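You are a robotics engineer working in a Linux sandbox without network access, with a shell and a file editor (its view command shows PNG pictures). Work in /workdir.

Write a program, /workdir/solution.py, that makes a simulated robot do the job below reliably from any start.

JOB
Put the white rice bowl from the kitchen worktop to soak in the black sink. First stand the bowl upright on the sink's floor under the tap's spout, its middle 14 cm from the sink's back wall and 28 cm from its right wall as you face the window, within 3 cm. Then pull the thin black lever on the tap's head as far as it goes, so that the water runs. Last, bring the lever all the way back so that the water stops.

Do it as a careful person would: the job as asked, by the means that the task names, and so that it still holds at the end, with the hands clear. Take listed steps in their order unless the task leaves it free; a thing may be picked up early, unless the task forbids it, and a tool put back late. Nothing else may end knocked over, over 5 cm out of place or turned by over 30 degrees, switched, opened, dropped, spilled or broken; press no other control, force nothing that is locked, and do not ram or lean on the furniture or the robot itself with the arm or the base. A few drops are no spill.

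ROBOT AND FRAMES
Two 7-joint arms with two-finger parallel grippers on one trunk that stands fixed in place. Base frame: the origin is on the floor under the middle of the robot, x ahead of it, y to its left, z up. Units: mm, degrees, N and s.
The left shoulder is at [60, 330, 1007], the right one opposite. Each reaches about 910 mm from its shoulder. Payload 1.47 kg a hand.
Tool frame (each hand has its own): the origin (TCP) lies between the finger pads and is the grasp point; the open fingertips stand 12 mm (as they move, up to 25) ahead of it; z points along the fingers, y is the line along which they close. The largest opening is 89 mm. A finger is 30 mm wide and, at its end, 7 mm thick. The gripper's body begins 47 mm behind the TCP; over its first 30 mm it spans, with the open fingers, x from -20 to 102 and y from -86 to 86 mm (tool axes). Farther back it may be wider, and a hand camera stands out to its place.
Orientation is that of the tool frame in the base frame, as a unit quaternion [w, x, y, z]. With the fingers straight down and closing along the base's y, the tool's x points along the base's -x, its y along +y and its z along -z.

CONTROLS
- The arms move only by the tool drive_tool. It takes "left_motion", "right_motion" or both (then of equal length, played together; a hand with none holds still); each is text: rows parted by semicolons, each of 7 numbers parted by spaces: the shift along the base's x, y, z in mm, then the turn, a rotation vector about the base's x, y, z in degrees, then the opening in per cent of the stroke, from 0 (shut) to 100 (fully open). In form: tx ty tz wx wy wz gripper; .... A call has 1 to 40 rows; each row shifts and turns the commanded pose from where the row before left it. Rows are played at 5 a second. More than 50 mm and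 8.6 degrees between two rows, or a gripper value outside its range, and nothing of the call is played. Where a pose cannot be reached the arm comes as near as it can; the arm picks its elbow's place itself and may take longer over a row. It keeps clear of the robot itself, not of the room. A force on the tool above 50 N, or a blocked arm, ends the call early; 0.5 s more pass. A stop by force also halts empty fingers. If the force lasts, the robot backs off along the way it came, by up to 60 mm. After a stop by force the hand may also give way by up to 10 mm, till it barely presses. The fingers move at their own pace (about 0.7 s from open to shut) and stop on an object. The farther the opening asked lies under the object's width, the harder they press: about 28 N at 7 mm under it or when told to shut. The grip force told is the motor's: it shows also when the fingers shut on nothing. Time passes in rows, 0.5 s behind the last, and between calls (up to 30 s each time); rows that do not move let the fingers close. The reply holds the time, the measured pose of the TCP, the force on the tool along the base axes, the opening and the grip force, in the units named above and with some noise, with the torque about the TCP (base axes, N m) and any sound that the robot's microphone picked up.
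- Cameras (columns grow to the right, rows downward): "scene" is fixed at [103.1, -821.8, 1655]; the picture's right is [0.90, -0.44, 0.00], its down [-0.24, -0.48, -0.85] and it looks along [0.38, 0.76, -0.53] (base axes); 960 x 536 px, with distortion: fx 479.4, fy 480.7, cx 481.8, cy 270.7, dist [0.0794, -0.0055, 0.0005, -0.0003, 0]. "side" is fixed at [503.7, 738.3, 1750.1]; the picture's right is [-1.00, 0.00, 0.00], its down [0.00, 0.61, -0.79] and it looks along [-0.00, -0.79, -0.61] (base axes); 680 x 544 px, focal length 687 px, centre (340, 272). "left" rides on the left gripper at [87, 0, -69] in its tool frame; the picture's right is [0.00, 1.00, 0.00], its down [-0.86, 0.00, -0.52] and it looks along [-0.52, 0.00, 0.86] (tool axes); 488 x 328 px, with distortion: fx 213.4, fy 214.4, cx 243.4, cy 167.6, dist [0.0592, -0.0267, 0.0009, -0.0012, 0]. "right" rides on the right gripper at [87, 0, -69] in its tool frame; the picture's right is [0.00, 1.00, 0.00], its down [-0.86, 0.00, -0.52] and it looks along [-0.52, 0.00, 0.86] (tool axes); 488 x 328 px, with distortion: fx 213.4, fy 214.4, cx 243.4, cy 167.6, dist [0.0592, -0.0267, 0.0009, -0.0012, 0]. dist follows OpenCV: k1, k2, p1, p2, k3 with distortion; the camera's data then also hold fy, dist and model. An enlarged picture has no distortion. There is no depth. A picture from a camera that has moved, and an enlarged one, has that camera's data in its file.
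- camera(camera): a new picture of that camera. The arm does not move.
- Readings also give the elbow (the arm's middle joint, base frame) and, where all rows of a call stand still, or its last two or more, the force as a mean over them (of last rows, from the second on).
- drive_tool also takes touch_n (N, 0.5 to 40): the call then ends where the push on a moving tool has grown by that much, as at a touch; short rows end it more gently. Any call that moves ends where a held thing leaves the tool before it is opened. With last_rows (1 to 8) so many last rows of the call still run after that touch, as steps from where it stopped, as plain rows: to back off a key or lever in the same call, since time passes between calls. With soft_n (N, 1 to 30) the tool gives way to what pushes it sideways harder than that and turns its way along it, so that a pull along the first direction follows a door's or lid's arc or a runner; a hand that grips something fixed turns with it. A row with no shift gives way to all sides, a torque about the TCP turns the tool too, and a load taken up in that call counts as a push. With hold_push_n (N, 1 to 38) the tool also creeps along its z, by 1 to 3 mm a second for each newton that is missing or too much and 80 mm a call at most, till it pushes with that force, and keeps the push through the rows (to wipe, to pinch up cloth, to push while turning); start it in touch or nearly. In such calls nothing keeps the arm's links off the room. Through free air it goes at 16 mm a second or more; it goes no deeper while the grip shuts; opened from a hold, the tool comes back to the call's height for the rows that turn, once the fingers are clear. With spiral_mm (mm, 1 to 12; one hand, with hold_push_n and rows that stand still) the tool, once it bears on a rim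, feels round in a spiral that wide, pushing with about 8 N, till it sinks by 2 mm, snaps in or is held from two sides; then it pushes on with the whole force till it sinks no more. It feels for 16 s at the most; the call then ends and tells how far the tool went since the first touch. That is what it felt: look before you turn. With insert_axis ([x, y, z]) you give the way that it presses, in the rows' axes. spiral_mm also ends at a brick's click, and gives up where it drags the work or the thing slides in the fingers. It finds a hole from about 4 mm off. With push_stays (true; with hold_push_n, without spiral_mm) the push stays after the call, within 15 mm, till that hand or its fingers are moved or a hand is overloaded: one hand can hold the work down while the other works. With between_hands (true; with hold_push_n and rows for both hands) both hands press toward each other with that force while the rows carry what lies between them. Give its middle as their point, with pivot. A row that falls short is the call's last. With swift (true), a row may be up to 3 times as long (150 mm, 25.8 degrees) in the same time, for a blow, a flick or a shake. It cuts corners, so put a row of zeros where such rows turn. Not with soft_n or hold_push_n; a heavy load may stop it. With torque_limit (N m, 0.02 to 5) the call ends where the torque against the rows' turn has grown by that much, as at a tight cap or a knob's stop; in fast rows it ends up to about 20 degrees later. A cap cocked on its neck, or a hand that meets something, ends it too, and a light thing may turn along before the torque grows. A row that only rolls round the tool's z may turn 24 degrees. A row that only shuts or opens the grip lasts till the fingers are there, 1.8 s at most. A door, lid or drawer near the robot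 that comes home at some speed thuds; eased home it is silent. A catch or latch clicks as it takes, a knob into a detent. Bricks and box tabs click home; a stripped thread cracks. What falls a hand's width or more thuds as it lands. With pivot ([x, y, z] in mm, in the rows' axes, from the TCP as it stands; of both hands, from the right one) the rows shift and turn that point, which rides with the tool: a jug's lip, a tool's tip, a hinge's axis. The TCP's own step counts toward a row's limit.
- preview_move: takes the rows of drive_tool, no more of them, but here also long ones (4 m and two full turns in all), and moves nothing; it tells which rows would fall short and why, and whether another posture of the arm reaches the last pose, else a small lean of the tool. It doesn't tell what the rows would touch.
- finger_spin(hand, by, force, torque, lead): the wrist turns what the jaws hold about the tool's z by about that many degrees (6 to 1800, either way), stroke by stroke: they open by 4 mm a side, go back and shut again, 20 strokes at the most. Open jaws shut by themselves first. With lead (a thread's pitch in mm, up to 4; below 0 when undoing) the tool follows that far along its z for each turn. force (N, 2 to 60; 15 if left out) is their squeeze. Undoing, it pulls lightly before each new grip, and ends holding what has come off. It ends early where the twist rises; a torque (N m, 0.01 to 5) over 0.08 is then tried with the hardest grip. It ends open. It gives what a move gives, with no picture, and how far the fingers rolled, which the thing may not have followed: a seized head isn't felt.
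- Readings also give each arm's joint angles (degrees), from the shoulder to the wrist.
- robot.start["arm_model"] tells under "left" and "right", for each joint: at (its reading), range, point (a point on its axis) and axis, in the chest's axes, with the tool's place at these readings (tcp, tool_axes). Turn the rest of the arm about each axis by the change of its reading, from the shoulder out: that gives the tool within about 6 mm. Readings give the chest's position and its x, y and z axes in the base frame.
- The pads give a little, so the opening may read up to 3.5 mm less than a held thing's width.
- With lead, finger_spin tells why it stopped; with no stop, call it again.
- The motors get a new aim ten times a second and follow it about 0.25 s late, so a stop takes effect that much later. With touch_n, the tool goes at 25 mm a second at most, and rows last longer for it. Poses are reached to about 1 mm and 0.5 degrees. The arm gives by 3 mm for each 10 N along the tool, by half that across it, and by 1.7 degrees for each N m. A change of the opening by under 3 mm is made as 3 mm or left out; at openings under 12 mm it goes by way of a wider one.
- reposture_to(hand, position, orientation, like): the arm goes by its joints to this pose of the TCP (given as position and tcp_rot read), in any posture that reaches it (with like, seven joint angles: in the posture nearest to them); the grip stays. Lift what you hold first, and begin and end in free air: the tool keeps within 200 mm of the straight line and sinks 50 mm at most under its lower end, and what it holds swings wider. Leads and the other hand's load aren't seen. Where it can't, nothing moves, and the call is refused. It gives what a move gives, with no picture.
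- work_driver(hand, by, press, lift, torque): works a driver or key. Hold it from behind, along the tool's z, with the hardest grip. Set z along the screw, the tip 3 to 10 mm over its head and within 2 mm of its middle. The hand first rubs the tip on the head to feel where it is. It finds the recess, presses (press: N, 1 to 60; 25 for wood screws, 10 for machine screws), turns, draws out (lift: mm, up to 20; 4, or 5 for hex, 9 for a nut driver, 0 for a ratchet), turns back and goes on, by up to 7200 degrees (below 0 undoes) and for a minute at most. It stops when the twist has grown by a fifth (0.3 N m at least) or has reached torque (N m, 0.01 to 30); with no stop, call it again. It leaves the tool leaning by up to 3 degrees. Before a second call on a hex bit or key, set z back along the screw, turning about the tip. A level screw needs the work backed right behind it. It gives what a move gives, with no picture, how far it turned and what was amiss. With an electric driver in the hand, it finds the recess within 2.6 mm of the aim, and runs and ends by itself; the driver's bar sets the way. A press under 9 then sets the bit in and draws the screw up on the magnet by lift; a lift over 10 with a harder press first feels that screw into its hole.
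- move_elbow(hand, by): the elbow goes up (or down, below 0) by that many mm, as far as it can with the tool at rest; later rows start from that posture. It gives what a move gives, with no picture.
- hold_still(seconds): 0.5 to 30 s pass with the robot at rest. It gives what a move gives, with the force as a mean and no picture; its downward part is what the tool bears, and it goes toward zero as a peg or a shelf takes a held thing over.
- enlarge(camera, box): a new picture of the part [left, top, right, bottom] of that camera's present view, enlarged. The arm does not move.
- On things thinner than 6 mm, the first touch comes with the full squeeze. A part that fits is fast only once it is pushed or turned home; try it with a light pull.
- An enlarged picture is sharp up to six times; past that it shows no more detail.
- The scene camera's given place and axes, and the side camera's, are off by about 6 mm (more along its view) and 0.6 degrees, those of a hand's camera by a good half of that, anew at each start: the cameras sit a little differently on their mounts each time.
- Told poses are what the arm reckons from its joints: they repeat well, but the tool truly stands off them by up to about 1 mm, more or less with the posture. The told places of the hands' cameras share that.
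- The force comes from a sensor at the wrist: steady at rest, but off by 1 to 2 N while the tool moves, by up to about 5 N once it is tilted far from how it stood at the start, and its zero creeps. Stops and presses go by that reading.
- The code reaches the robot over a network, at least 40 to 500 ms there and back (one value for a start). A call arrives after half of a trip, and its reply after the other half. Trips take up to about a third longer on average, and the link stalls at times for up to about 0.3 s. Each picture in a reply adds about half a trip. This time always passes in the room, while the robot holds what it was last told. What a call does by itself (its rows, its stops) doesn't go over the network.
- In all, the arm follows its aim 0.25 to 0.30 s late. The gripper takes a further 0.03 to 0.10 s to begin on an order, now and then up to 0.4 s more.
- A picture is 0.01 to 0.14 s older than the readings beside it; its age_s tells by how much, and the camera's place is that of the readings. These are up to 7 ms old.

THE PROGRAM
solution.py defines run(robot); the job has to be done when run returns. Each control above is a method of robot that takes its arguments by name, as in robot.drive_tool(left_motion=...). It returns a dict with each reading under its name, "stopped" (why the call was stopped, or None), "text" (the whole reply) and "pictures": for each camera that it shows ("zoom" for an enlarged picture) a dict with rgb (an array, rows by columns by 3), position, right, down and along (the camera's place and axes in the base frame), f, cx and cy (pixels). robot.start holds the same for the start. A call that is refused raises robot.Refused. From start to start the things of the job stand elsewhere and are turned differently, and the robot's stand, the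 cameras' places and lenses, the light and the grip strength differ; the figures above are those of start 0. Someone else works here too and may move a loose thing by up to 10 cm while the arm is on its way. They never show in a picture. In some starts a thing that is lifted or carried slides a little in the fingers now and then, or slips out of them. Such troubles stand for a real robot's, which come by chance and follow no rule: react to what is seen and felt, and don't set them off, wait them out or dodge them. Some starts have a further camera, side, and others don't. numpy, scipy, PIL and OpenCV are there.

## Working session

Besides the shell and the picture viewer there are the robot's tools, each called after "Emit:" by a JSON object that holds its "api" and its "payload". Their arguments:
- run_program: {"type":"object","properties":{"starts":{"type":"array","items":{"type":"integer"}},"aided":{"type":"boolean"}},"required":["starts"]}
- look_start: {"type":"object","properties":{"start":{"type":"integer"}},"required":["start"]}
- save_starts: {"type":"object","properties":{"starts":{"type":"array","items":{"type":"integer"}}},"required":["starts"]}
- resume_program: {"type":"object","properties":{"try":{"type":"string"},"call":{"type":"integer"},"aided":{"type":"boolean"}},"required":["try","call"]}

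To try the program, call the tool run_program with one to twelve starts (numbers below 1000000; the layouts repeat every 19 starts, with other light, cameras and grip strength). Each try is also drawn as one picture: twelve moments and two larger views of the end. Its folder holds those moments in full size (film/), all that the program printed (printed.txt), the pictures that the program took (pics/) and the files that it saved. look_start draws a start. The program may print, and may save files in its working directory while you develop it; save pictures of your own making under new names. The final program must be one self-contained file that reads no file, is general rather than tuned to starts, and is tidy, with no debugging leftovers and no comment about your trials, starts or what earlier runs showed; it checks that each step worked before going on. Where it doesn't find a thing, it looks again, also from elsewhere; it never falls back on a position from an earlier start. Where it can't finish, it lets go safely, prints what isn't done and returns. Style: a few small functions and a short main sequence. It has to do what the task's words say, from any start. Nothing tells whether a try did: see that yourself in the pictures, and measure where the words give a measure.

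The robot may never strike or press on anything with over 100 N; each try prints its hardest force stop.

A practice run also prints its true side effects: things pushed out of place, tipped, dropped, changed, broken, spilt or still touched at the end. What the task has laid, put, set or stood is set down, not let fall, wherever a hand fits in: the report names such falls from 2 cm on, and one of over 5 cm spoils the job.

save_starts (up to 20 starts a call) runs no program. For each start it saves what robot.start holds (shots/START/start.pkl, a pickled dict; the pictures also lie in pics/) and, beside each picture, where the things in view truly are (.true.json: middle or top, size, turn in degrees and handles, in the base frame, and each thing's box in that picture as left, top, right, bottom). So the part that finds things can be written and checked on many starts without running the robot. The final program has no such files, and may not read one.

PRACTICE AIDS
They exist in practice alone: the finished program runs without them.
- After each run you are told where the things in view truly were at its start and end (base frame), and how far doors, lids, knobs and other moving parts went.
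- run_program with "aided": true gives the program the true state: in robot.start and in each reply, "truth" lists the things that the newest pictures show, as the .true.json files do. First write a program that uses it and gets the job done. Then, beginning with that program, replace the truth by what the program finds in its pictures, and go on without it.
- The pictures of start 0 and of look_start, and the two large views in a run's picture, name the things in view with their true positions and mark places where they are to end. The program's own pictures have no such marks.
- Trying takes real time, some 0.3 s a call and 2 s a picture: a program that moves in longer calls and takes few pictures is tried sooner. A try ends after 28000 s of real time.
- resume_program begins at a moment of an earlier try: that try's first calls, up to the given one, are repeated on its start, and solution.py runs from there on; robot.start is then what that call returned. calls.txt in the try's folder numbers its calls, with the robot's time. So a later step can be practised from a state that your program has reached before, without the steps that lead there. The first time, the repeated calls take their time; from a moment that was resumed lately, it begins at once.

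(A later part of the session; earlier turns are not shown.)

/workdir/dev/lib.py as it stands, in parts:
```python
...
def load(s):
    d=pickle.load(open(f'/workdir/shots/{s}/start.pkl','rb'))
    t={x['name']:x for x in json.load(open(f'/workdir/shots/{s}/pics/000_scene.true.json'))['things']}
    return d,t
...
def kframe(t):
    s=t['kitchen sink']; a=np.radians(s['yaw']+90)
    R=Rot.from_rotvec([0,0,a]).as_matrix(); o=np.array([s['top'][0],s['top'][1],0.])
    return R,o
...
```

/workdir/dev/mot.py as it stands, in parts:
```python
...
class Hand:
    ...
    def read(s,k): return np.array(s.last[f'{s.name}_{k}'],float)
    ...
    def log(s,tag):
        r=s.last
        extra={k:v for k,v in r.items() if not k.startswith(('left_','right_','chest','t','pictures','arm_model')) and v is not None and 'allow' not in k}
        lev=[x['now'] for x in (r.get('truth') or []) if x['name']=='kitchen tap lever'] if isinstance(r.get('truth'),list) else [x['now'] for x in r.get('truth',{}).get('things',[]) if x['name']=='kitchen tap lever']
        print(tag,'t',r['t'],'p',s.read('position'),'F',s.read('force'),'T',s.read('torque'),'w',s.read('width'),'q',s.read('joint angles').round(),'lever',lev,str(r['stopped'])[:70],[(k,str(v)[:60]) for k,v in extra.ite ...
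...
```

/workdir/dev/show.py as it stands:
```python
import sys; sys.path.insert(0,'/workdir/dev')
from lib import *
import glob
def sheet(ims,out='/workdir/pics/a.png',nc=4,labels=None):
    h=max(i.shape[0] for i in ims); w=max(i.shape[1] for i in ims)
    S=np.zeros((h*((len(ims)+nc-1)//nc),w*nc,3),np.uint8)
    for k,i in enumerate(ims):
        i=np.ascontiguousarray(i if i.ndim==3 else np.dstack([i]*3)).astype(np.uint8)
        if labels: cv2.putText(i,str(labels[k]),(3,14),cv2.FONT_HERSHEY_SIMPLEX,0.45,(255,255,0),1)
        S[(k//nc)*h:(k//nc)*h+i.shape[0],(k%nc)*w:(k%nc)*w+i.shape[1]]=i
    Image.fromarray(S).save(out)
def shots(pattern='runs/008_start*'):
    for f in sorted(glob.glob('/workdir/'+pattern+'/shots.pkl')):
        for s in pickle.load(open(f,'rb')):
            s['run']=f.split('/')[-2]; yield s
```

```bash
cd /workdir && cat > dev/see.py <<'EOF'
import numpy as np, cv2
from scipy.ndimage import map_coordinates
from scipy.optimize import least_squares
from scipy.spatial.transform import Rotation
UP=np.array([0,0,1.])
def heading(a):
    a=np.radians(a); return np.stack([np.cos(a),np.sin(a),0*a],-1)
def bearing(v): return np.degrees(np.arctan2(v[1],v[0]))
def turn(v): return Rotation.from_rotvec(v,degrees=True).as_matrix()
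def grid(*axes): return np.stack(np.meshgrid(*axes),-1).reshape(-1,len(axes)).astype(float)
BINS=24
class View:
    def __init__(self,pic,mount=None,lo=12,hi=30):
        self.pic,self.mount=pic,np.zeros(6) if mount is None else mount
        grey=cv2.resize(pic['rgb'].mean(2).astype(np.float32),None,fx=2,fy=2,interpolation=cv2.INTER_CUBIC)
        grey=cv2.GaussianBlur(grey,(0,0),1.5)
        dx,dy=cv2.Sobel(grey,-1,1,0),cv2.Sobel(grey,-1,0,1)
        edges=cv2.Canny(np.int16(dx*10),np.int16(dy*10),lo*10,hi*10,L2gradient=True)>0
        self.edges=edges
        way=np.arctan2(-dx,dy)*BINS/(2*np.pi)
        self.gaps=np.stack([cv2.distanceTransform(np.uint8(~edges|((way-k+1.2)%BINS>2.4)),cv2.DIST_L2,5) for k in range(BINS)])/2
    def pixels(self,points):
        pic=self.pic
        axes=np.c_[pic['right'],pic['down'],pic['along']]
        local=((points-pic['position'])@axes-self.mount[:3])@turn(self.mount[3:])
        x,y=np.moveaxis(local[...,:2]/np.maximum(local[...,2:],1e-3),-1,0)
        r=np.minimum(x*x+y*y,2)
        k1,k2,p1,p2,_=pic.get('dist',np.zeros(5)); g=1+r*(k1+r*k2)
        col=pic['f']*(x*g+2*p1*x*y+p2*(r+2*x*x))+pic['cx']
        row=pic.get('fy',pic['f'])*(y*g+p1*(r+2*y*y)+2*p2*x*y)+pic['cy']
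        return col,row
    def misses(self,points,tangents):
        (col,row),(col2,row2)=self.pixels(points),self.pixels(points+tangents)
        way=np.round(np.arctan2(row2-row,col2-col)*BINS/(2*np.pi))%BINS
        return map_coordinates(self.gaps,[way,2*row+.5,2*col+.5],order=1,cval=99)
def share(misses,slack): return np.exp(-(misses/slack)**2).mean(-1)
def match(views,outline,tries,slack,top=3):
    misses=lambda t:np.concatenate([v.misses(*outline(t)) for v in views],-1)
    score=np.concatenate([share(misses(t),slack) for t in np.array_split(tries,len(tries)//2000+1)])
    fits=[]
    for t in tries[np.argsort(-score)[:top]]:
        for s in (slack,1):
            t=t+least_squares(lambda d:np.r_[misses((t+d)[None])[0],d/20],0*t,loss='arctan',f_scale=s*1.5,diff_step=None,max_nfev=20).x
        fits.append((share(misses(t[None])[0],1.5),t))
    return max(fits,key=lambda f:f[0])
RING=heading(np.arange(0,360,5.))
def rim(t): return t[:,None]+RING*58,np.cross(RING,UP)
EOF
cat > dev/t3.py <<'EOF'
import sys,time; sys.path.insert(0,'/workdir/dev')
from show import *
from see import *
np.set_printoptions(suppress=True,precision=1,linewidth=200)
G=grid(np.arange(-300,260,8),np.arange(-900,901,8))
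def find(pics,K,o,tb,slack):
    T=np.c_[G,np.where((abs(G[:,0])<195)&(abs(G[:,1])<333),832,987)]@K.T+o
    V=[View(p) for p in pics]
    sc,b=match(V,rim,T,slack)
    sc2,b2=match(V,rim,T[np.linalg.norm((T-tb)[:,:2],axis=1)>30],slack)
    return b,sc,(b2-o)@K,sc2,V
if __name__=='__main__':
  ims=[]
  for s in range(19):
    d,t=load(s); K,o=kframe(t); tb=np.array([*t['rice bowl']['centre'][:2],987])
    pics=[d['pictures'][c] for c in ('scene','left','right')]
    t0=time.process_time()
    b,sc,b2,sc2,V=find(pics,K,o,tb,2.5)
    print(s,b-tb,round(sc,2),'| other',b2,round(sc2,2),round(time.process_time()-t0,1))
  for s in shots():
    if s['tag'] not in ('survey','pre110','pre50','at','placed') or 'rice bowl' not in s['truth']: continue
    K,o=kframe({'kitchen sink':s['sink']}); tb=s['truth']['rice bowl']; tb=np.array([*tb['centre'][:2],tb['foot_top_z'][1]])
    b,sc,b2,sc2,V=find([s['pic']],K,o,tb,2.5 if s['tag']=='survey' else 5)
    print(s['run'][4:],s['tag'],b-tb,round(sc,2),'| other',b2,round(sc2,2))
    if s['run'] in('008_start1','008_start3','008_start6') and s['tag']!='pre50':
        im=s['pic']['rgb']//2; im[cv2.resize(V[0].edges.astype(np.float32),None,fx=.5,fy=.5,interpolation=cv2.INTER_AREA)>.3]=(0,255,0)
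        for c,r in zip(*V[0].pixels(rim(b[None])[0][0])): cv2.circle(im,(int(c+.5),int(r+.5)),1,(255,0,0),-1)
        ims.append(im)
  sheet(ims)
EOF
python3 dev/t3.py
```

```text
0 [ 2.3 -3.8  1.1] 0.5 | other [-98.5 181.1 827.4] 0.28 6.9
1 [ 1.5  0.5 -2.1] 0.36 | other [-107.1  179.1  831. ] 0.26 6.6
2 [-2.2  0.5 -2.9] 0.76 | other [ 19.8  12.9 832. ] 0.16 6.6
3 [  6.7   2.7 -10.2] 0.74 | other [ 19.7 507.2 987.3] 0.27 5.9
4 [-2.9 -4.6 -0.1] 0.48 | other [-107.9  164.2  831.7] 0.24 6.4
5 [ 9.2  7.9 -0.8] 0.45 | other [-92.5 156.7 831.5] 0.23 5.6
6 [-3.5  1.  -4.4] 0.61 | other [ 36.2  52.2 830.5] 0.16 6.4
7 [-4.4 -1.7 -4.4] 0.38 | other [-115.2  162.4  832.7] 0.22 6.1
8 [ 0.2 -5.6  0.4] 0.47 | other [-99.1 187.4 831.4] 0.24 6.4
9 [14.2 18.5 -1. ] 0.28 | other [  68. -412.  987.] 0.2 7.1
10 [-12.   -3.8  -4.6] 0.65 | other [-233.2 -423.9  988.2] 0.46 7.4
11 [-0.7 -2.1  1.2] 0.59 | other [-105.6  163.2  832.9] 0.32 7.5
12 [-1.8 -1.  -1.6] 0.65 | other [-100.4  180.3  831.3] 0.2 6.8
13 [-0.8 -3.4  0.1] 0.48 | other [-92.4 156.2 831.4] 0.28 6.8
14 [ 1.1 -3.2 -1.8] 0.56 | other [ 11.5  18.4 831.1] 0.2 6.3
15 [-1.9 -4.5 -1.1] 0.6 | other [ 252. -460.  987.] 0.19 7.5
16 [-2.1 -3.6 -0. ] 0.58 | other [-108.8  180.   831.2] 0.27 7.8
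17 [-3.6 -2.2  3.7] 0.64 | other [-107.6  179.6  831.5] 0.3 7.4
18 [-11.1  -6.5  -0.7] 0.38 | other [-107.7  172.6  832.7] 0.27 7.2
start0 survey [  87.  659. -155.] 0.41 | other [-92. 180. 832.] 0.41
start0 pre110 [222.5 858.6  -0. ] 0.49 | other [ 43.5 379.6 987. ] 0.49
start0 pre50 [ 215.  1081.7    1.3] 0.49 | other [ 36.  602.7 988.3] 0.49
start0 at [ 335.3 1283.    -1. ] 0.31 | other [156.3 804.  986. ] 0.31
start0 placed [ 1.6 -0.2  0.6] 0.68 | other [-85.3 116.3 833.1] 0.6
start1 survey [ 139.8  664.3 -154.5] 0.45 | other [-108.2  155.3  832.5] 0.45
start1 pre110 [ 404.  1312.8    0.1] 0.43 | other [156.  803.8 987.1] 0.43
start1 pre50 [ 356.  1057.     0.2] 0.42 | other [108.  548.  987.2] 0.42
start1 at [ 396. 1137.    0.] 0.26 | other [148. 628. 987.] 0.26
start1 placed [ 0.   0.8 -2.3] 0.97 | other [-83.8 108.6 835.2] 0.71
start10 survey [-0.   5.   1.2] 0.85 | other [-76.6 179.4 831.9] 0.38
start10 pre110 [ 0.1 -3.8 -1.8] 0.58 | other [ 11.9 -11.8 831.9] 0.24
start10 pre50 [-153.9  456.6 -156.6] 0.38 | other [ -4.5 -11.6 830.4] 0.38
start10 at [-6.  -7.4  0.1] 0.28 | other [-19.2 -43.5 832.5] 0.26
start10 placed [ 4.6 -0.4 -5.6] 0.99 | other [-91.6 118.6 833.4] 0.33
start11 survey [-1.1  5.   1.6] 0.98 | other [-116.   180.1  832. ] 0.35
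start11 pre110 [-1.8 -0.4  0. ] 0.96 | other [ 20.4  25.7 829. ] 0.3
start11 pre50 [-1.9 -0.  -0.2] 0.77 | other [ 12.3  11.9 831.8] 0.19
start11 at [ 215.8  407.2 -155.3] 0.29 | other [ 18.8  -3.8 831.7] 0.29
start11 placed [-1.3  0.1  0.1] 0.96 | other [-91.8 121.9 832.5] 0.27
start12 survey [-2.  -0.4  0.4] 0.78 | other [-85.2 179.7 832. ] 0.34
start12 pre110 [-2.   2.  -0.1] 0.95 | other [ 20.    3.5 830.8] 0.38
start12 pre50 [ 247.1  452.7 -156.7] 0.45 | other [  4.1   3.7 830.3] 0.45
start12 pre110 [-2.   1.6 -0.7] 0.98 | other [ 252.2 -436.3  986.9] 0.32
start12 pre50 [494.7 324.9   0.2] 0.28 | other [ 251.7 -124.1  987.2] 0.28
start12 at [-1.7  2.3 -0.4] 0.62 | other [ 212.4 -156.5  984.6] 0.31
start12 placed [-1.8  1.6 -0.7] 0.96 | other [  5.1 131.1 831. ] 0.22
start2 survey [ 2.9 -5.9  0.9] 0.86 | other [-100.2  188.7  831.4] 0.38
start2 pre110 [ 185.1  441.8 -155.2] 0.36 | other [ 11.1  11.8 831.8] 0.36
start2 pre50 [ 217.   485.9 -155.1] 0.28 | other [  4.   -4.1 831.9] 0.28
start2 pre110 [-0.4 -3.4 -0.8] 0.95 | other [  3.3 -11.6 832.4] 0.33
start2 pre50 [-0.8 -3.2 -0.2] 0.76 | other [ -4.9 -11.7 832.3] 0.4
start2 at [-1.1 -2.9 -0.2] 0.62 | other [ 124.1 -115.3  832.7] 0.17
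start2 placed [-1.2 -2.6  0.2] 0.96 | other [ 20.3  35.6 831.6] 0.18
start3 survey [ 6.9  1.3 -0.2] 0.67 | other [-103.1  156.1  830.8] 0.42
start3 pre110 [ 227.9  441.3 -155. ] 0.46 | other [  3.9 -19.7 832. ] 0.46
start3 pre50 [ 210.7  441.1 -154.8] 0.32 | other [-13.3 -19.9 832.2] 0.32
start3 at [-20.4   0.7   0.2] 0.24 | other [ -44.4 -388.5  987.1] 0.23
start3 placed [ 2.6  2.9 -9.4] 0.96 | other [ -3.7  27.9 834.6] 0.28
start5 survey [4.7 1.7 2.6] 0.76 | other [-92. 188. 832.] 0.36
start5 pre110 [ 200.8  465.8 -155.7] 0.39 | other [ 11.8  -4.2 831.3] 0.39
start5 pre50 [ 185.7  442.  -154.3] 0.29 | other [ -3.3 -28.  832.7] 0.29
start5 at [ 320.4  337.8 -154.9] 0.28 | other [ 131.4 -132.2  832.1] 0.28
start5 placed [-0.5 -0.9 -2.8] 0.89 | other [  3.6  34.9 831.8] 0.19
start6 survey [ 139.  634. -155.] 0.44 | other [-108.  164.  832.] 0.44
start6 pre110 [-3.2 -3.9 -1.7] 0.62 | other [ 212.  -428.   986.9] 0.39
start6 pre50 [ 243.  474. -155.] 0.42 | other [ -4.   4. 832.] 0.42
start6 at [ 243.1  450.  -155.2] 0.23 | other [ -3.9 -20.  831.8] 0.23
start6 placed [ 1.1 -1.  -5.7] 0.89 | other [  3.8  35.9 831.9] 0.16
start7 survey [ 122.4  710.4 -155.4] 0.41 | other [-84.6 187.4 831.6] 0.41
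start7 pre110 [ 3.2  0.9 -3.1] 0.9 | other [ 19.8 -11.9 832.4] 0.37
start7 pre50 [323.5 967.    0.6] 0.45 | other [116.5 444.  987.6] 0.45
start7 at [ 355.  1030.9   -0.9] 0.46 | other [148.  507.9 986.1] 0.46
start7 placed [ 3.4  0.9 -4.1] 0.98 | other [-74.5 100.2 834.5] 0.9
start8 survey [  72.9  702.5 -155. ] 0.43 | other [-92.1 187.5 832. ] 0.43
start8 pre110 [ 201.3  527.7 -154.4] 0.39 | other [ 36.3  12.7 832.6] 0.39
start8 pre50 [ 316.2 1173.5    1. ] 0.5 | other [156.2 716.5 988. ] 0.5
start8 pre110 [2.4 3.2 0.9] 0.76 | other [ 20. 444. 987.] 0.38
start8 pre110 [2.6 3.8 0.1] 0.84 | other [ 20. 452. 987.] 0.48
start8 pre50 [194.1 796.2  -0.2] 0.49 | other [ 36.1 363.2 986.8] 0.49
start8 at [ 377.8 1332.2    0.9] 0.33 | other [219.8 899.2 987.9] 0.33
start8 placed [2.5 2.9 0.3] 0.94 | other [-83.3 122.8 829.5] 0.64
start9 survey [-8.4  7.8  0.2] 0.41 | other [-90.5 170.8 833. ] 0.39
start9 pre110 [-2.9  1.4  0. ] 0.55 | other [  4.8  20.2 832. ] 0.51
start9 pre50 [-3.2  1.9 -0.3] 0.55 | other [ 131.8 -443.5  986.4] 0.32
start9 at [-3.5  1.3 -1. ] 0.44 | other [ 155.2 -420.4  987.4] 0.2
start9 placed [ 1.8  4.9 -2.6] 0.89 | other [-91.9 132.8 833. ] 0.42
```

View /workdir/pics/a.png

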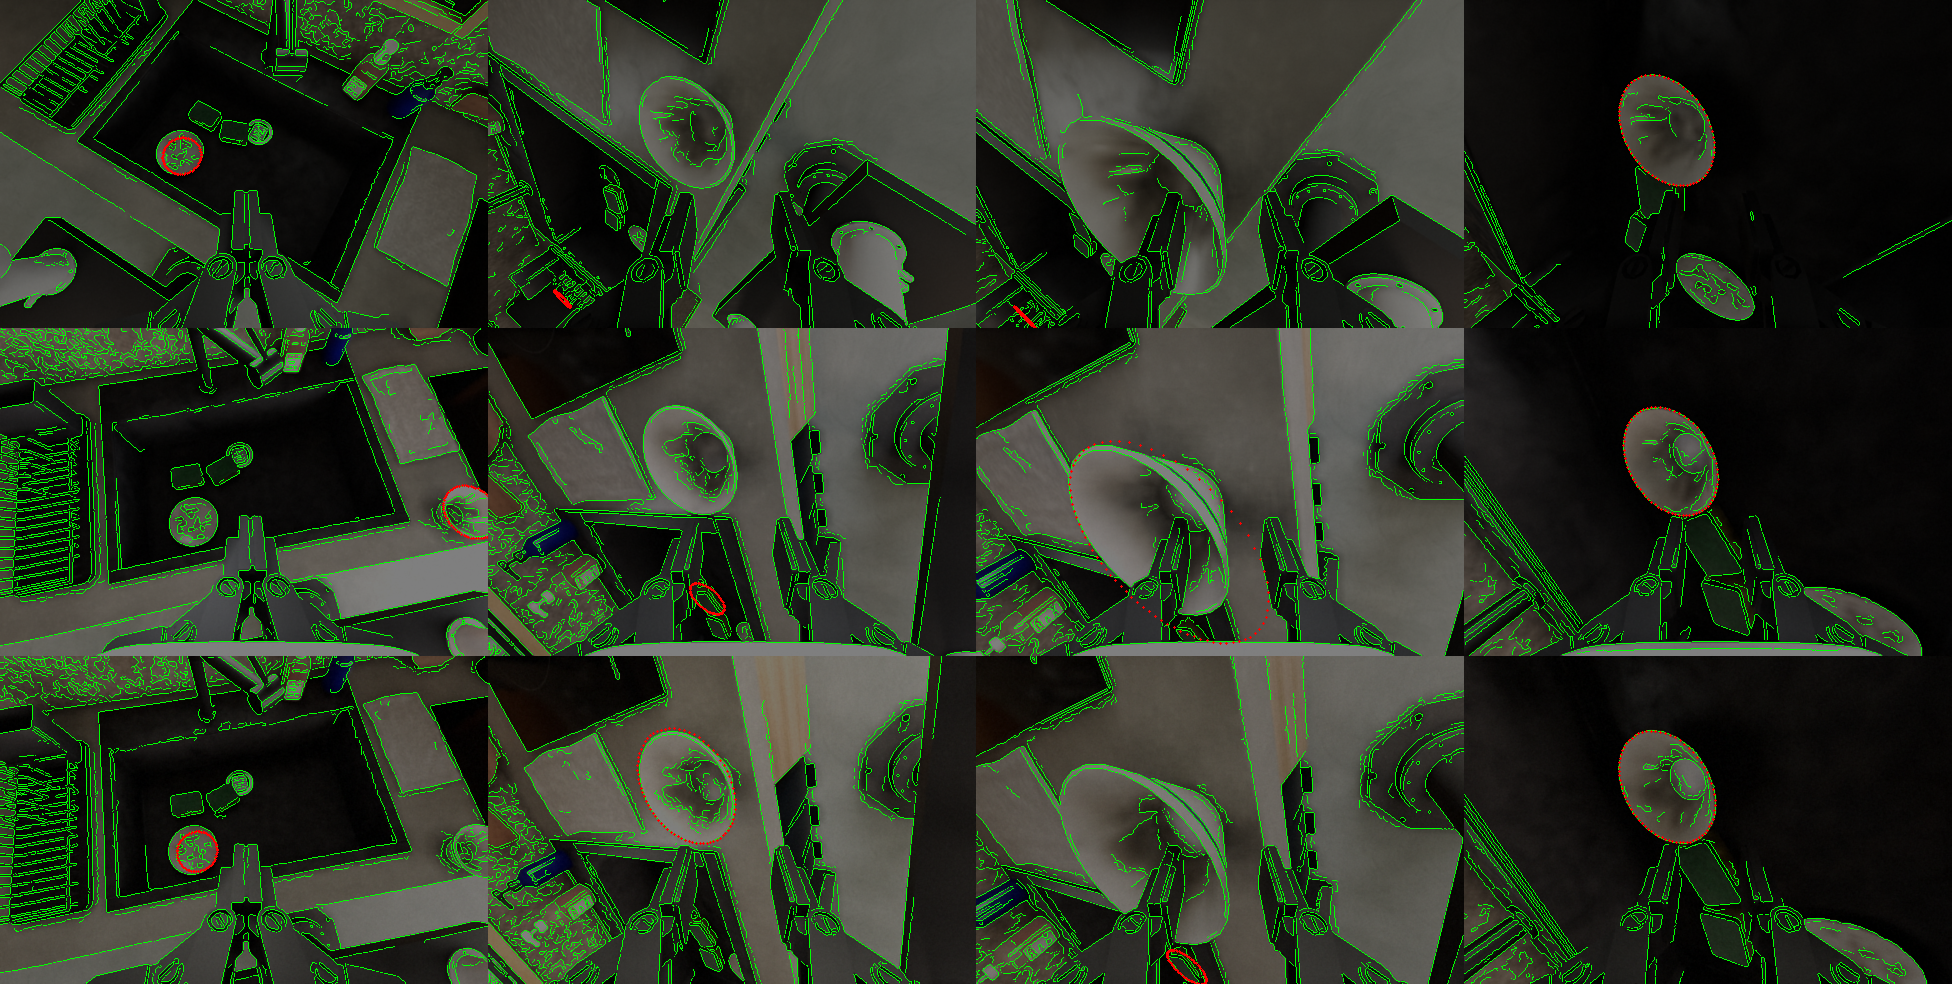

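```bash
cd /workdir && cat > dev/see.py <<'EOF'
import numpy as np, cv2
from scipy.spatial.transform import Rotation
UP=np.array([0,0,1.])
def heading(a):
    a=np.radians(a); return np.stack([np.cos(a),np.sin(a),0*a],-1)
def bearing(v): return np.degrees(np.arctan2(v[1],v[0]))
def turn(v): return Rotation.from_rotvec(v,degrees=True).as_matrix()
def grid(*axes): return np.stack(np.meshgrid(*axes),-1).reshape(-1,len(axes)).astype(float)
BINS=24
LO,HI=15,45
class View:
    def __init__(self,pic,mount=np.zeros(6)):
        self.pic,self.mount=pic,mount
        grey=cv2.resize(pic['rgb'].mean(2).astype(np.float32),None,fx=2,fy=2,interpolation=cv2.INTER_CUBIC)
        grey=cv2.GaussianBlur(grey,(0,0),1.5)
        dx,dy=cv2.Sobel(grey,-1,1,0),cv2.Sobel(grey,-1,0,1)
        edges=cv2.Canny(np.int16(dx),np.int16(dy),LO,HI,L2gradient=True)>0
        self.edges=edges
        way=np.arctan2(-dx,dy)*BINS/(2*np.pi)
        self.gaps=np.stack([cv2.distanceTransform(np.uint8(~edges|((way-k+1.2)%BINS>2.4)),cv2.DIST_L2,5) for k in range(BINS)])/2
        self.gaps[:,[0,-1]]=self.gaps[:,:,[0,-1]]=1e4
    def pixels(self,points):
        pic=self.pic
        local=(points-pic['position'])@np.c_[pic['right'],pic['down'],pic['along']]
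        local=local-self.mount[...,:3]-np.cross(np.radians(self.mount[...,3:]),local)
        depth=np.maximum(local[...,2],1)
        x,y=local[...,0]/depth,local[...,1]/depth
        r=np.minimum(x*x+y*y,2)
        k1,k2,p1,p2,_=pic.get('dist',np.zeros(5)); g=1+r*(k1+r*k2)
        col=pic['f']*(x*g+2*p1*x*y+p2*(r+2*x*x))+pic['cx']
        row=pic.get('fy',pic['f'])*(y*g+p1*(r+2*y*y)+2*p2*x*y)+pic['cy']
        return col,row,depth
    def support(self,points,tangents,slack):
        (col,row,depth),(col2,row2,_)=self.pixels(points),self.pixels(points+tangents)
        way=np.round(np.arctan2(row2-row,col2-col)*BINS/(2*np.pi))%BINS
        at=np.ravel_multi_index(np.int32([way,2*row+1,2*col+1]),self.gaps.shape,mode='clip')
        return np.mean(1/(1+(self.gaps.flat[at]*depth/self.pic['f']/slack)**2),-1)
def climb(score,start,spread,rounds=12):
    rng,cov=np.random.default_rng(0),np.diag(np.square(spread))
    for _ in range(rounds):
        steps=rng.multivariate_normal(0*start,cov,300)
        steps=steps[np.argsort(-score(start+steps))[:30]]
        start,cov=start+steps.mean(0),steps.T@steps/len(steps)
    return score(start[None])[0],start
def match(views,outline,tries,spread,slack=2.5,top=4):
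    def score(t,slack=slack): 
        o=outline(t)
        return sum(v.support(*o,slack) for v in views)
    rough=np.concatenate([score(t,1.5*spread[0]) for t in np.array_split(tries,len(tries)//500+1)])
    return max((climb(score,t,spread) for t in tries[np.argsort(-rough)[:top]]),key=lambda f:f[0])
RING=heading(np.arange(0,360,6.))
def rim(t): return t[:,None]+RING*58,np.cross(RING,UP)
EDGE=np.array([(x,y,0,-np.sign(x)*-1) for x in (-222.5,319) for y in np.linspace(-345,345,24)]+[(x,y,-np.sign(y),0) for y in (-364.5,364.5) for x in np.linspace(-205,300,18)],float)
def sink_outline(t):
    a,b=heading(t[:,2:3]),heading(t[:,2:3]+90)
    return np.c_[t[:,:2],np.full(len(t),932.)][:,None]+a*EDGE[:,:1]+b*EDGE[:,1:2],a*EDGE[:,2:3]+b*EDGE[:,3:]
EOF
cat > dev/t1.py <<'EOF'
import sys,time; sys.path.insert(0,'/workdir/dev')
from show import *
from see import *
np.set_printoptions(suppress=True,precision=1,linewidth=200)
for s in range(19):
    d,t=load(s); k=t['kitchen sink']; tr=np.array([*k['top'][:2],k['yaw']+90])
    t0=time.process_time()
    V=[View(d['pictures'][c]) for c in ('scene','left','right')]
    tries=grid(np.arange(350,951,25),np.arange(-800,801,25),np.arange(-68,69,4))
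    sc,b=match(V,sink_outline,tries,(10,10,2),6)
    t1=time.process_time()-t0
    sc2,b2=match(V,sink_outline,tries[(abs(tries-tr)>[60,60,10]).any(1)],(10,10,2),6)
    print(s,tr,b-tr,round(sc,2),round(t1,1),'| other',b2-tr,round(sc2,2))
EOF
cat > dev/t3.py <<'EOF'
import sys,time; sys.path.insert(0,'/workdir/dev')
from show import *
from see import *
np.set_printoptions(suppress=True,precision=1,linewidth=200)
G=grid(np.arange(-300,260,8),np.arange(-900,901,8))
def find(pics,K,o,tb,slack):
    T=np.c_[G,np.where((abs(G[:,0])<195)&(abs(G[:,1])<333),832,987)]@K.T+o
    V=[View(p) for p in pics]
    sc,b=match(V,rim,T,(3,3,3),slack)
    sc2,b2=match(V,rim,T[np.linalg.norm((T-tb)[:,:2],axis=1)>30],(3,3,3),slack)
    return b,sc,(b2-o)@K,sc2,V
if __name__=='__main__':
  for s in range(19):
    d,t=load(s); K,o=kframe(t); tb=np.array([*t['rice bowl']['centre'][:2],987])
    pics=[d['pictures'][c] for c in ('scene','left','right')]
    t0=time.process_time()
    b,sc,b2,sc2,V=find(pics,K,o,tb,3)
    print(s,b-tb,round(sc,2),'| other',b2,round(sc2,2),round(time.process_time()-t0,1))
  for s in shots():
    if s['tag'] not in ('survey','pre110','pre50','at','placed') or 'rice bowl' not in s['truth']: continue
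    K,o=kframe({'kitchen sink':s['sink']}); tb=s['truth']['rice bowl']; tb=np.array([*tb['centre'][:2],tb['foot_top_z'][1]])
    b,sc,b2,sc2,V=find([s['pic']],K,o,tb,1.5)
    print(s['run'][4:],s['tag'],b-tb,round(sc,2),'| other',b2,round(sc2,2))
EOF
(python3 dev/t1.py > /tmp/t1.txt 2>&1 &) ; python3 dev/t3.py; cat /tmp/t1.txt
```

```text
0 [ 1.2 -4.2  1.8] 1.65 | other [-86.7 191.8 806.7] 1.05 4.8
1 [ 0.4  1.8 -0.5] 1.12 | other [-103.   177.4  825.4] 0.75 4.9
2 [-0.6  0.4 -5.3] 2.49 | other [-174.6 -429.6  981.6] 2.48 4.6
3 [  7.3   2.6 -10.4] 2.43 | other [-21.3 495.2 993.9] 0.77 4.6
4 [-10.    0.9   9. ] 1.95 | other [ 74.  197.  783.4] 0.72 5.2
5 [ 0.9 -5.1 -9.9] 1.51 | other [-87.5 167.8 820.8] 0.84 4.9
6 [-2.2  0.6 -5.3] 2.04 | other [ 43.1  50.3 829.7] 0.63 4.6
7 [ -0.5  -6.8 -11.6] 1.35 | other [ 193.5 -166.6  992.7] 0.69 5.4
8 [-1.2 -5.2  1.5] 1.46 | other [-85.5 183.8 814.8] 0.82 4.6
9 [22.7  9.7 -9. ] 1.02 | other [-236.1 -416.4  977.9] 1.03 5.0
10 [-11.4  -3.7  -6.5] 1.96 | other [-229.4 -437.7  980.7] 1.95 4.8
11 [-0.6 -3.5 -0.1] 1.9 | other [-107.8  154.1  838.7] 1.0 4.8
12 [ 0.  -1.6 -3.5] 2.07 | other [-102.4  182.7  825.3] 0.68 4.7
13 [-0.7 -2.9  0.5] 1.5 | other [-98.3 181.9 819.5] 0.99 5.1
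14 [ 1.6 -4.1 -2.8] 1.97 | other [ 17.8  27.6 821.1] 0.68 4.8
15 [-0.5 -4.4 -2.4] 2.04 | other [-225.5 -449.4  984.6] 2.04 5.2
16 [-2.2 -3.3  0.2] 1.7 | other [-108.7  181.9  826.5] 0.97 4.4
17 [-3.2 -2.3  4. ] 1.94 | other [-104.5  177.9  829.6] 0.99 4.1
18 [-9.5 -4.8 -5.1] 1.34 | other [-108.9  172.8  833. ] 0.86 5.3
start0 survey [  88.2  642.6 -139.7] 0.28 | other [-90.8 163.6 847.3] 0.28
start0 pre110 [ 0.2 -2.2  4.3] 0.95 | other [ 21.5 376.2 986.5] 0.29
start0 pre50 [ 0.1 -2.6  4.1] 0.84 | other [-105.3   76.6  839.9] 0.37
start0 at [ 0.4 -2.4  4.2] 0.66 | other [132.7 701.  989.7] 0.21
start0 placed [-0.3 -2.5  3.6] 0.97 | other [-74.4  89.8 845.6] 0.72
start1 survey [ 156.2  665.7 -149.3] 0.29 | other [-91.8 156.7 837.7] 0.29
start1 pre110 [-0.3 -0.  -2.1] 0.96 | other [-113.2   98.6  834.3] 0.31
start1 pre50 [-0.6 -0.9 -2.1] 0.77 | other [-134.7   33.1  851.8] 0.32
start1 at [-0.2 -2.7 -1.6] 0.62 | other [-258.4 -541.4  995.4] 0.47
start1 placed [-0.2  0.4 -1.7] 0.98 | other [-80.1  95.8 840.9] 0.89
start10 survey [-1.8  6.8  4.2] 0.77 | other [-90.7 186.4 838.9] 0.29
start10 pre110 [ 2.9 -1.5 -5.8] 0.99 | other [-142.7   45.5  855. ] 0.35
start10 pre50 [ 2.6 -1.  -5.1] 0.88 | other [ -51.1 -476.   986.9] 0.3
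start10 at [ 2.5 -0.8 -4.8] 0.82 | other [-234.8 -470.5  995.8] 0.3
start10 placed [ 4.6 -0.4 -5.6] 0.99 | other [-91.5 118.  833.8] 0.38
start11 survey [-1.1  5.1  1.7] 0.95 | other [-94.  182.1 845.2] 0.27
start11 pre110 [-1.8 -0.4  0.1] 0.96 | other [ 222.3 -165.1  982.6] 0.32
start11 pre50 [-1.7 -0.  -0.5] 0.84 | other [  72.1 -255.6  831. ] 0.31
start11 at [-1.9 -0.1 -0.5] 0.64 | other [-145.9 -404.8  965.5] 0.26
start11 placed [-1.2  0.2  0.2] 0.97 | other [-93.1 117.3 837.1] 0.37
start12 survey [-1.9  3.2  4.6] 0.74 | other [-113.9  165.4  843.9] 0.26
start12 pre110 [-2.1  1.8 -0. ] 0.97 | other [-123.6   82.1  841.7] 0.37
start12 pre50 [-1.7  2.2 -0.8] 0.85 | other [ 57.6 -83.4 824.7] 0.32
start12 pre110 [-1.7  1.7 -0.9] 0.98 | other [  9.9  -4.5 829.3] 0.25
start12 pre50 [-1.9  1.8 -0.2] 0.87 | other [ -58.3 -475.8  990.5] 0.3
start12 at [-2.4  1.9 -0.4] 0.76 | other [-252.4 -479.2  988.5] 0.29
start12 placed [-2.2  1.6 -0.4] 0.98 | other [-94.6 116.9 841. ] 0.4
start2 survey [ 2.7  5.  11.3] 0.88 | other [-87.6 180.6 833.1] 0.28
start2 pre110 [-1.5 -2.8 -0.2] 0.95 | other [-123.9   89.2  841.6] 0.34
start2 pre50 [-0.5 -4.  -0.2] 0.63 | other [ 11.8  11.7 822.7] 0.29
start2 pre110 [-0.5 -3.3 -0.6] 0.96 | other [ 25.4  14.6 816.4] 0.28
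start2 pre50 [-0.9 -3.1 -0. ] 0.81 | other [-243.4 -380.4  994.8] 0.35
start2 at [-1.5 -3.2 -0.1] 0.75 | other [-176.1 -504.4  975.4] 0.34
start2 placed [-1.1 -2.6  0.2] 0.97 | other [ 19.3  59.8 813.4] 0.25
start3 survey [7.3 4.  1.9] 0.62 | other [-109.3  159.2  853.2] 0.4
start3 pre110 [ 2.6  1.8 -9.9] 0.97 | other [  2.3 -23.4 831.2] 0.33
start3 pre50 [ 2.5  2.5 -9.7] 0.81 | other [-221.6 -457.5  977.6] 0.72
start3 at [-19.8  -1.2  -1. ] 0.44 | other [-243.5 -461.5  985.9] 0.44
start3 placed [ 2.4  2.9 -9.1] 0.97 | other [-92.6 119.4 830.7] 0.37
start5 survey [4.2 3.4 4.3] 0.73 | other [-95.8 187.4 835.3] 0.31
start5 pre110 [ 0.8 -1.1 -4.7] 0.97 | other [  0.6   0.1 828.6] 0.3
start5 pre50 [ 0.4 -1.1 -3.7] 0.85 | other [ -37.8 -484.7  988.5] 0.3
start5 at [-0.1 -0.6 -3.6] 0.78 | other [-217.9 -489.   994.2] 0.38
start5 placed [ 1.  -0.7 -4.6] 0.98 | other [ 32.5  48.5 806.5] 0.31
start6 survey [0.1 6.8 3.7] 0.47 | other [-86.1 179.3 833.5] 0.28
start6 pre110 [-0.4 -1.8 -5. ] 0.95 | other [ 22.6   2.1 835.3] 0.3
start6 pre50 [-0.3 -1.9 -5. ] 0.85 | other [ -0.6   9.4 828.1] 0.31
start6 at [-0.9 -2.1 -4.6] 0.78 | other [-284.8 -488.6  996.3] 0.43
start6 placed [-0.5 -1.5 -4. ] 0.98 | other [ 14.5  56.4 816.2] 0.26
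start7 survey [ 121.7  695.3 -144.1] 0.3 | other [-85.3 172.3 842.9] 0.3
start7 pre110 [ 4.3  1.9 -4.4] 0.97 | other [-104.3   75.8  834.8] 0.36
start7 pre50 [ 3.7  2.2 -3.9] 0.86 | other [-106.6   58.6  833.2] 0.38
start7 at [ 3.2  2.5 -3.9] 0.71 | other [-199.9 -545.8  991.1] 0.36
start7 placed [ 3.9  1.2 -4.5] 0.99 | other [-74.7  99.5 834.8] 0.89
start8 survey [  74.   691.9 -153.8] 0.28 | other [-91.  176.9 833.2] 0.28
start8 pre110 [2.2 2.6 0.9] 0.96 | other [ 30.5  24.2 827. ] 0.33
start8 pre50 [ 0.2 -8.4  1.8] 0.63 | other [-106.    48.4  851. ] 0.43
start8 pre110 [2.  1.7 2.2] 0.82 | other [-93.2 122.8 833.8] 0.35
start8 pre110 [2.1 2.8 0.9] 0.92 | other [ 72.6 466.1 987.6] 0.26
start8 pre50 [1.4 2.2 0.6] 0.79 | other [ 44.5 370.9 984.6] 0.3
start8 at [1.2 1.8 0.9] 0.68 | other [-120.5 -316.4  828.6] 0.39
start8 placed [2.5 2.5 1. ] 0.95 | other [-79.  112.9 835. ] 0.65
start9 survey [-7.8 11.5  3.3] 0.53 | other [-91.7 171.5 847.9] 0.35
start9 pre110 [ 1.8  4.4 -4.2] 0.96 | other [  1.2  20.5 829.8] 0.3
start9 pre50 [ 1.9  4.2 -4.2] 0.84 | other [ -69.  -442.4  990.4] 0.29
start9 at [ 1.6  4.  -3.5] 0.73 | other [-278.  -426.4  997.5] 0.37
start9 placed [ 2.7  5.6 -3.2] 0.94 | other [-92.5 130.7 835.1] 0.45
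```

```bash
sleep 100; cat /tmp/t1.txt
```

```text
0 [595.  65.   0.] [ 2.1 -2.2  0.3] 2.09 7.7 | other [ 2.1 -2.3  0.4] 2.09
1 [645.  15.   0.] [ 2.4 -1.9 -0. ] 1.62 7.1 | other [ 2.4 -1.9 -0. ] 1.62
2 [645. 215.   0.] [-3.2  0.5  0.2] 1.5 7.2 | other [28.8  0.6 -0.5] 1.39
3 [645. 215.   0.] [32.   2.   0.3] 1.48 8.1 | other [-78.3   0.9   0.5] 1.15
4 [795. 265.   0.] [ 0.2  2.7 -0.2] 1.74 7.5 | other [ 0.2  2.7 -0.2] 1.74
5 [645. 215.   0.] [19.1  3.4  0.6] 1.46 6.9 | other [19.1  3.4  0.6] 1.46
6 [645. 215.   0.] [-1.  -0.3 -0.2] 1.4 7.2 | other [-0.9 -0.4 -0.2] 1.4
7 [645.  15.   0.] [ 4.5 -4.4  0.3] 1.71 7.4 | other [-76.2  -4.9   0.4] 1.34
8 [645.  65.   0.] [ 1.2 -9.9  0.1] 1.9 7.0 | other [ 1.2 -9.8  0.1] 1.9
9 [658. 467.  45.] [21.6 11.9  0. ] 1.41 8.4 | other [-53.1 -62.6   0. ] 1.16
10 [516. 608.  45.] [-10.6  -1.5  -0.2] 1.12 8.5 | other [-45.4 -78.9  -0. ] 0.93
11 [645. 215.   0.] [ 3.2 -5.  -0.2] 1.58 8.7 | other [ 3.2 -5.  -0.2] 1.57
12 [645. 215.   0.] [-1.2  1.6 -0.2] 1.76 8.2 | other [28.9  1.7 -0.3] 1.51
13 [645.  15.   0.] [ 4.9 -2.1 -0.1] 1.9 7.6 | other [  4.3 217.3   0.6] 1.13
14 [645. 215.   0.] [-8.4 -2.7 -0.1] 1.23 7.5 | other [   4.3 -534.1    1. ] 0.87
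15 [645. 415.   0.] [-3.7 -6.6  0.3] 1.46 7.9 | other [-3.9 -6.9  0.3] 1.45
16 [645.  15.   0.] [-2.5 -3.   0.2] 1.87 7.4 | other [-2.5 -3.   0.2] 1.87
17 [645.  15.   0.] [-7.2 -3.5  0.1] 1.68 7.5 | other [ 31.5 203.6  -0.4] 1.12
18 [645.  15.   0.] [-6.8 -6.8 -0.7] 1.38 7.7 | other [-7.  -6.8 -0.7] 1.38
```

```bash
cd /workdir && python3 - <<'EOF'
s=open('dev/see.py').read()
s=s.replace("def __init__(self,pic,mount=np.zeros(6)):","def __init__(self,pic,least=10,mount=np.zeros(6)):")
s=s.replace("grey=cv2.GaussianBlur(grey,(0,0),1.5)","grey=100*np.log(cv2.GaussianBlur(grey,(0,0),1.5)+20)")
s=s.replace("LO,HI,L2gradient","least,least+20,L2gradient")
open('dev/see.py','w').write(s)
EOF
cat > dev/t4.py <<'EOF'
import sys,time; sys.path.insert(0,'/workdir/dev')
from show import *
from see import *
ims=[]
P=[load(s)[0]['pictures']['scene'] for s in (3,5,9,10)]
P=[s['pic'] for s in shots() if s['tag']=='survey' and s['run'][9:] in('0','3','6','9')]+P
for p in P:
  for least in (50,):
    V=View(p,least)
    im=p['rgb']//2; im[cv2.resize(V.edges.astype(np.float32),None,fx=.5,fy=.5,interpolation=cv2.INTER_AREA)>.2]=(0,255,0)
    ims.append(cv2.resize(im,(800,500),interpolation=cv2.INTER_LINEAR))
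sheet(ims,nc=2)
EOF
python3 dev/t4.py; sed -i "s/View(d\['pictures'\]\[c\])/View(d['pictures'][c],50)/" dev/t1.py;  (python3 dev/t1.py > /tmp/t1.txt 2>&1 &) 
```

```text
(no output)
```

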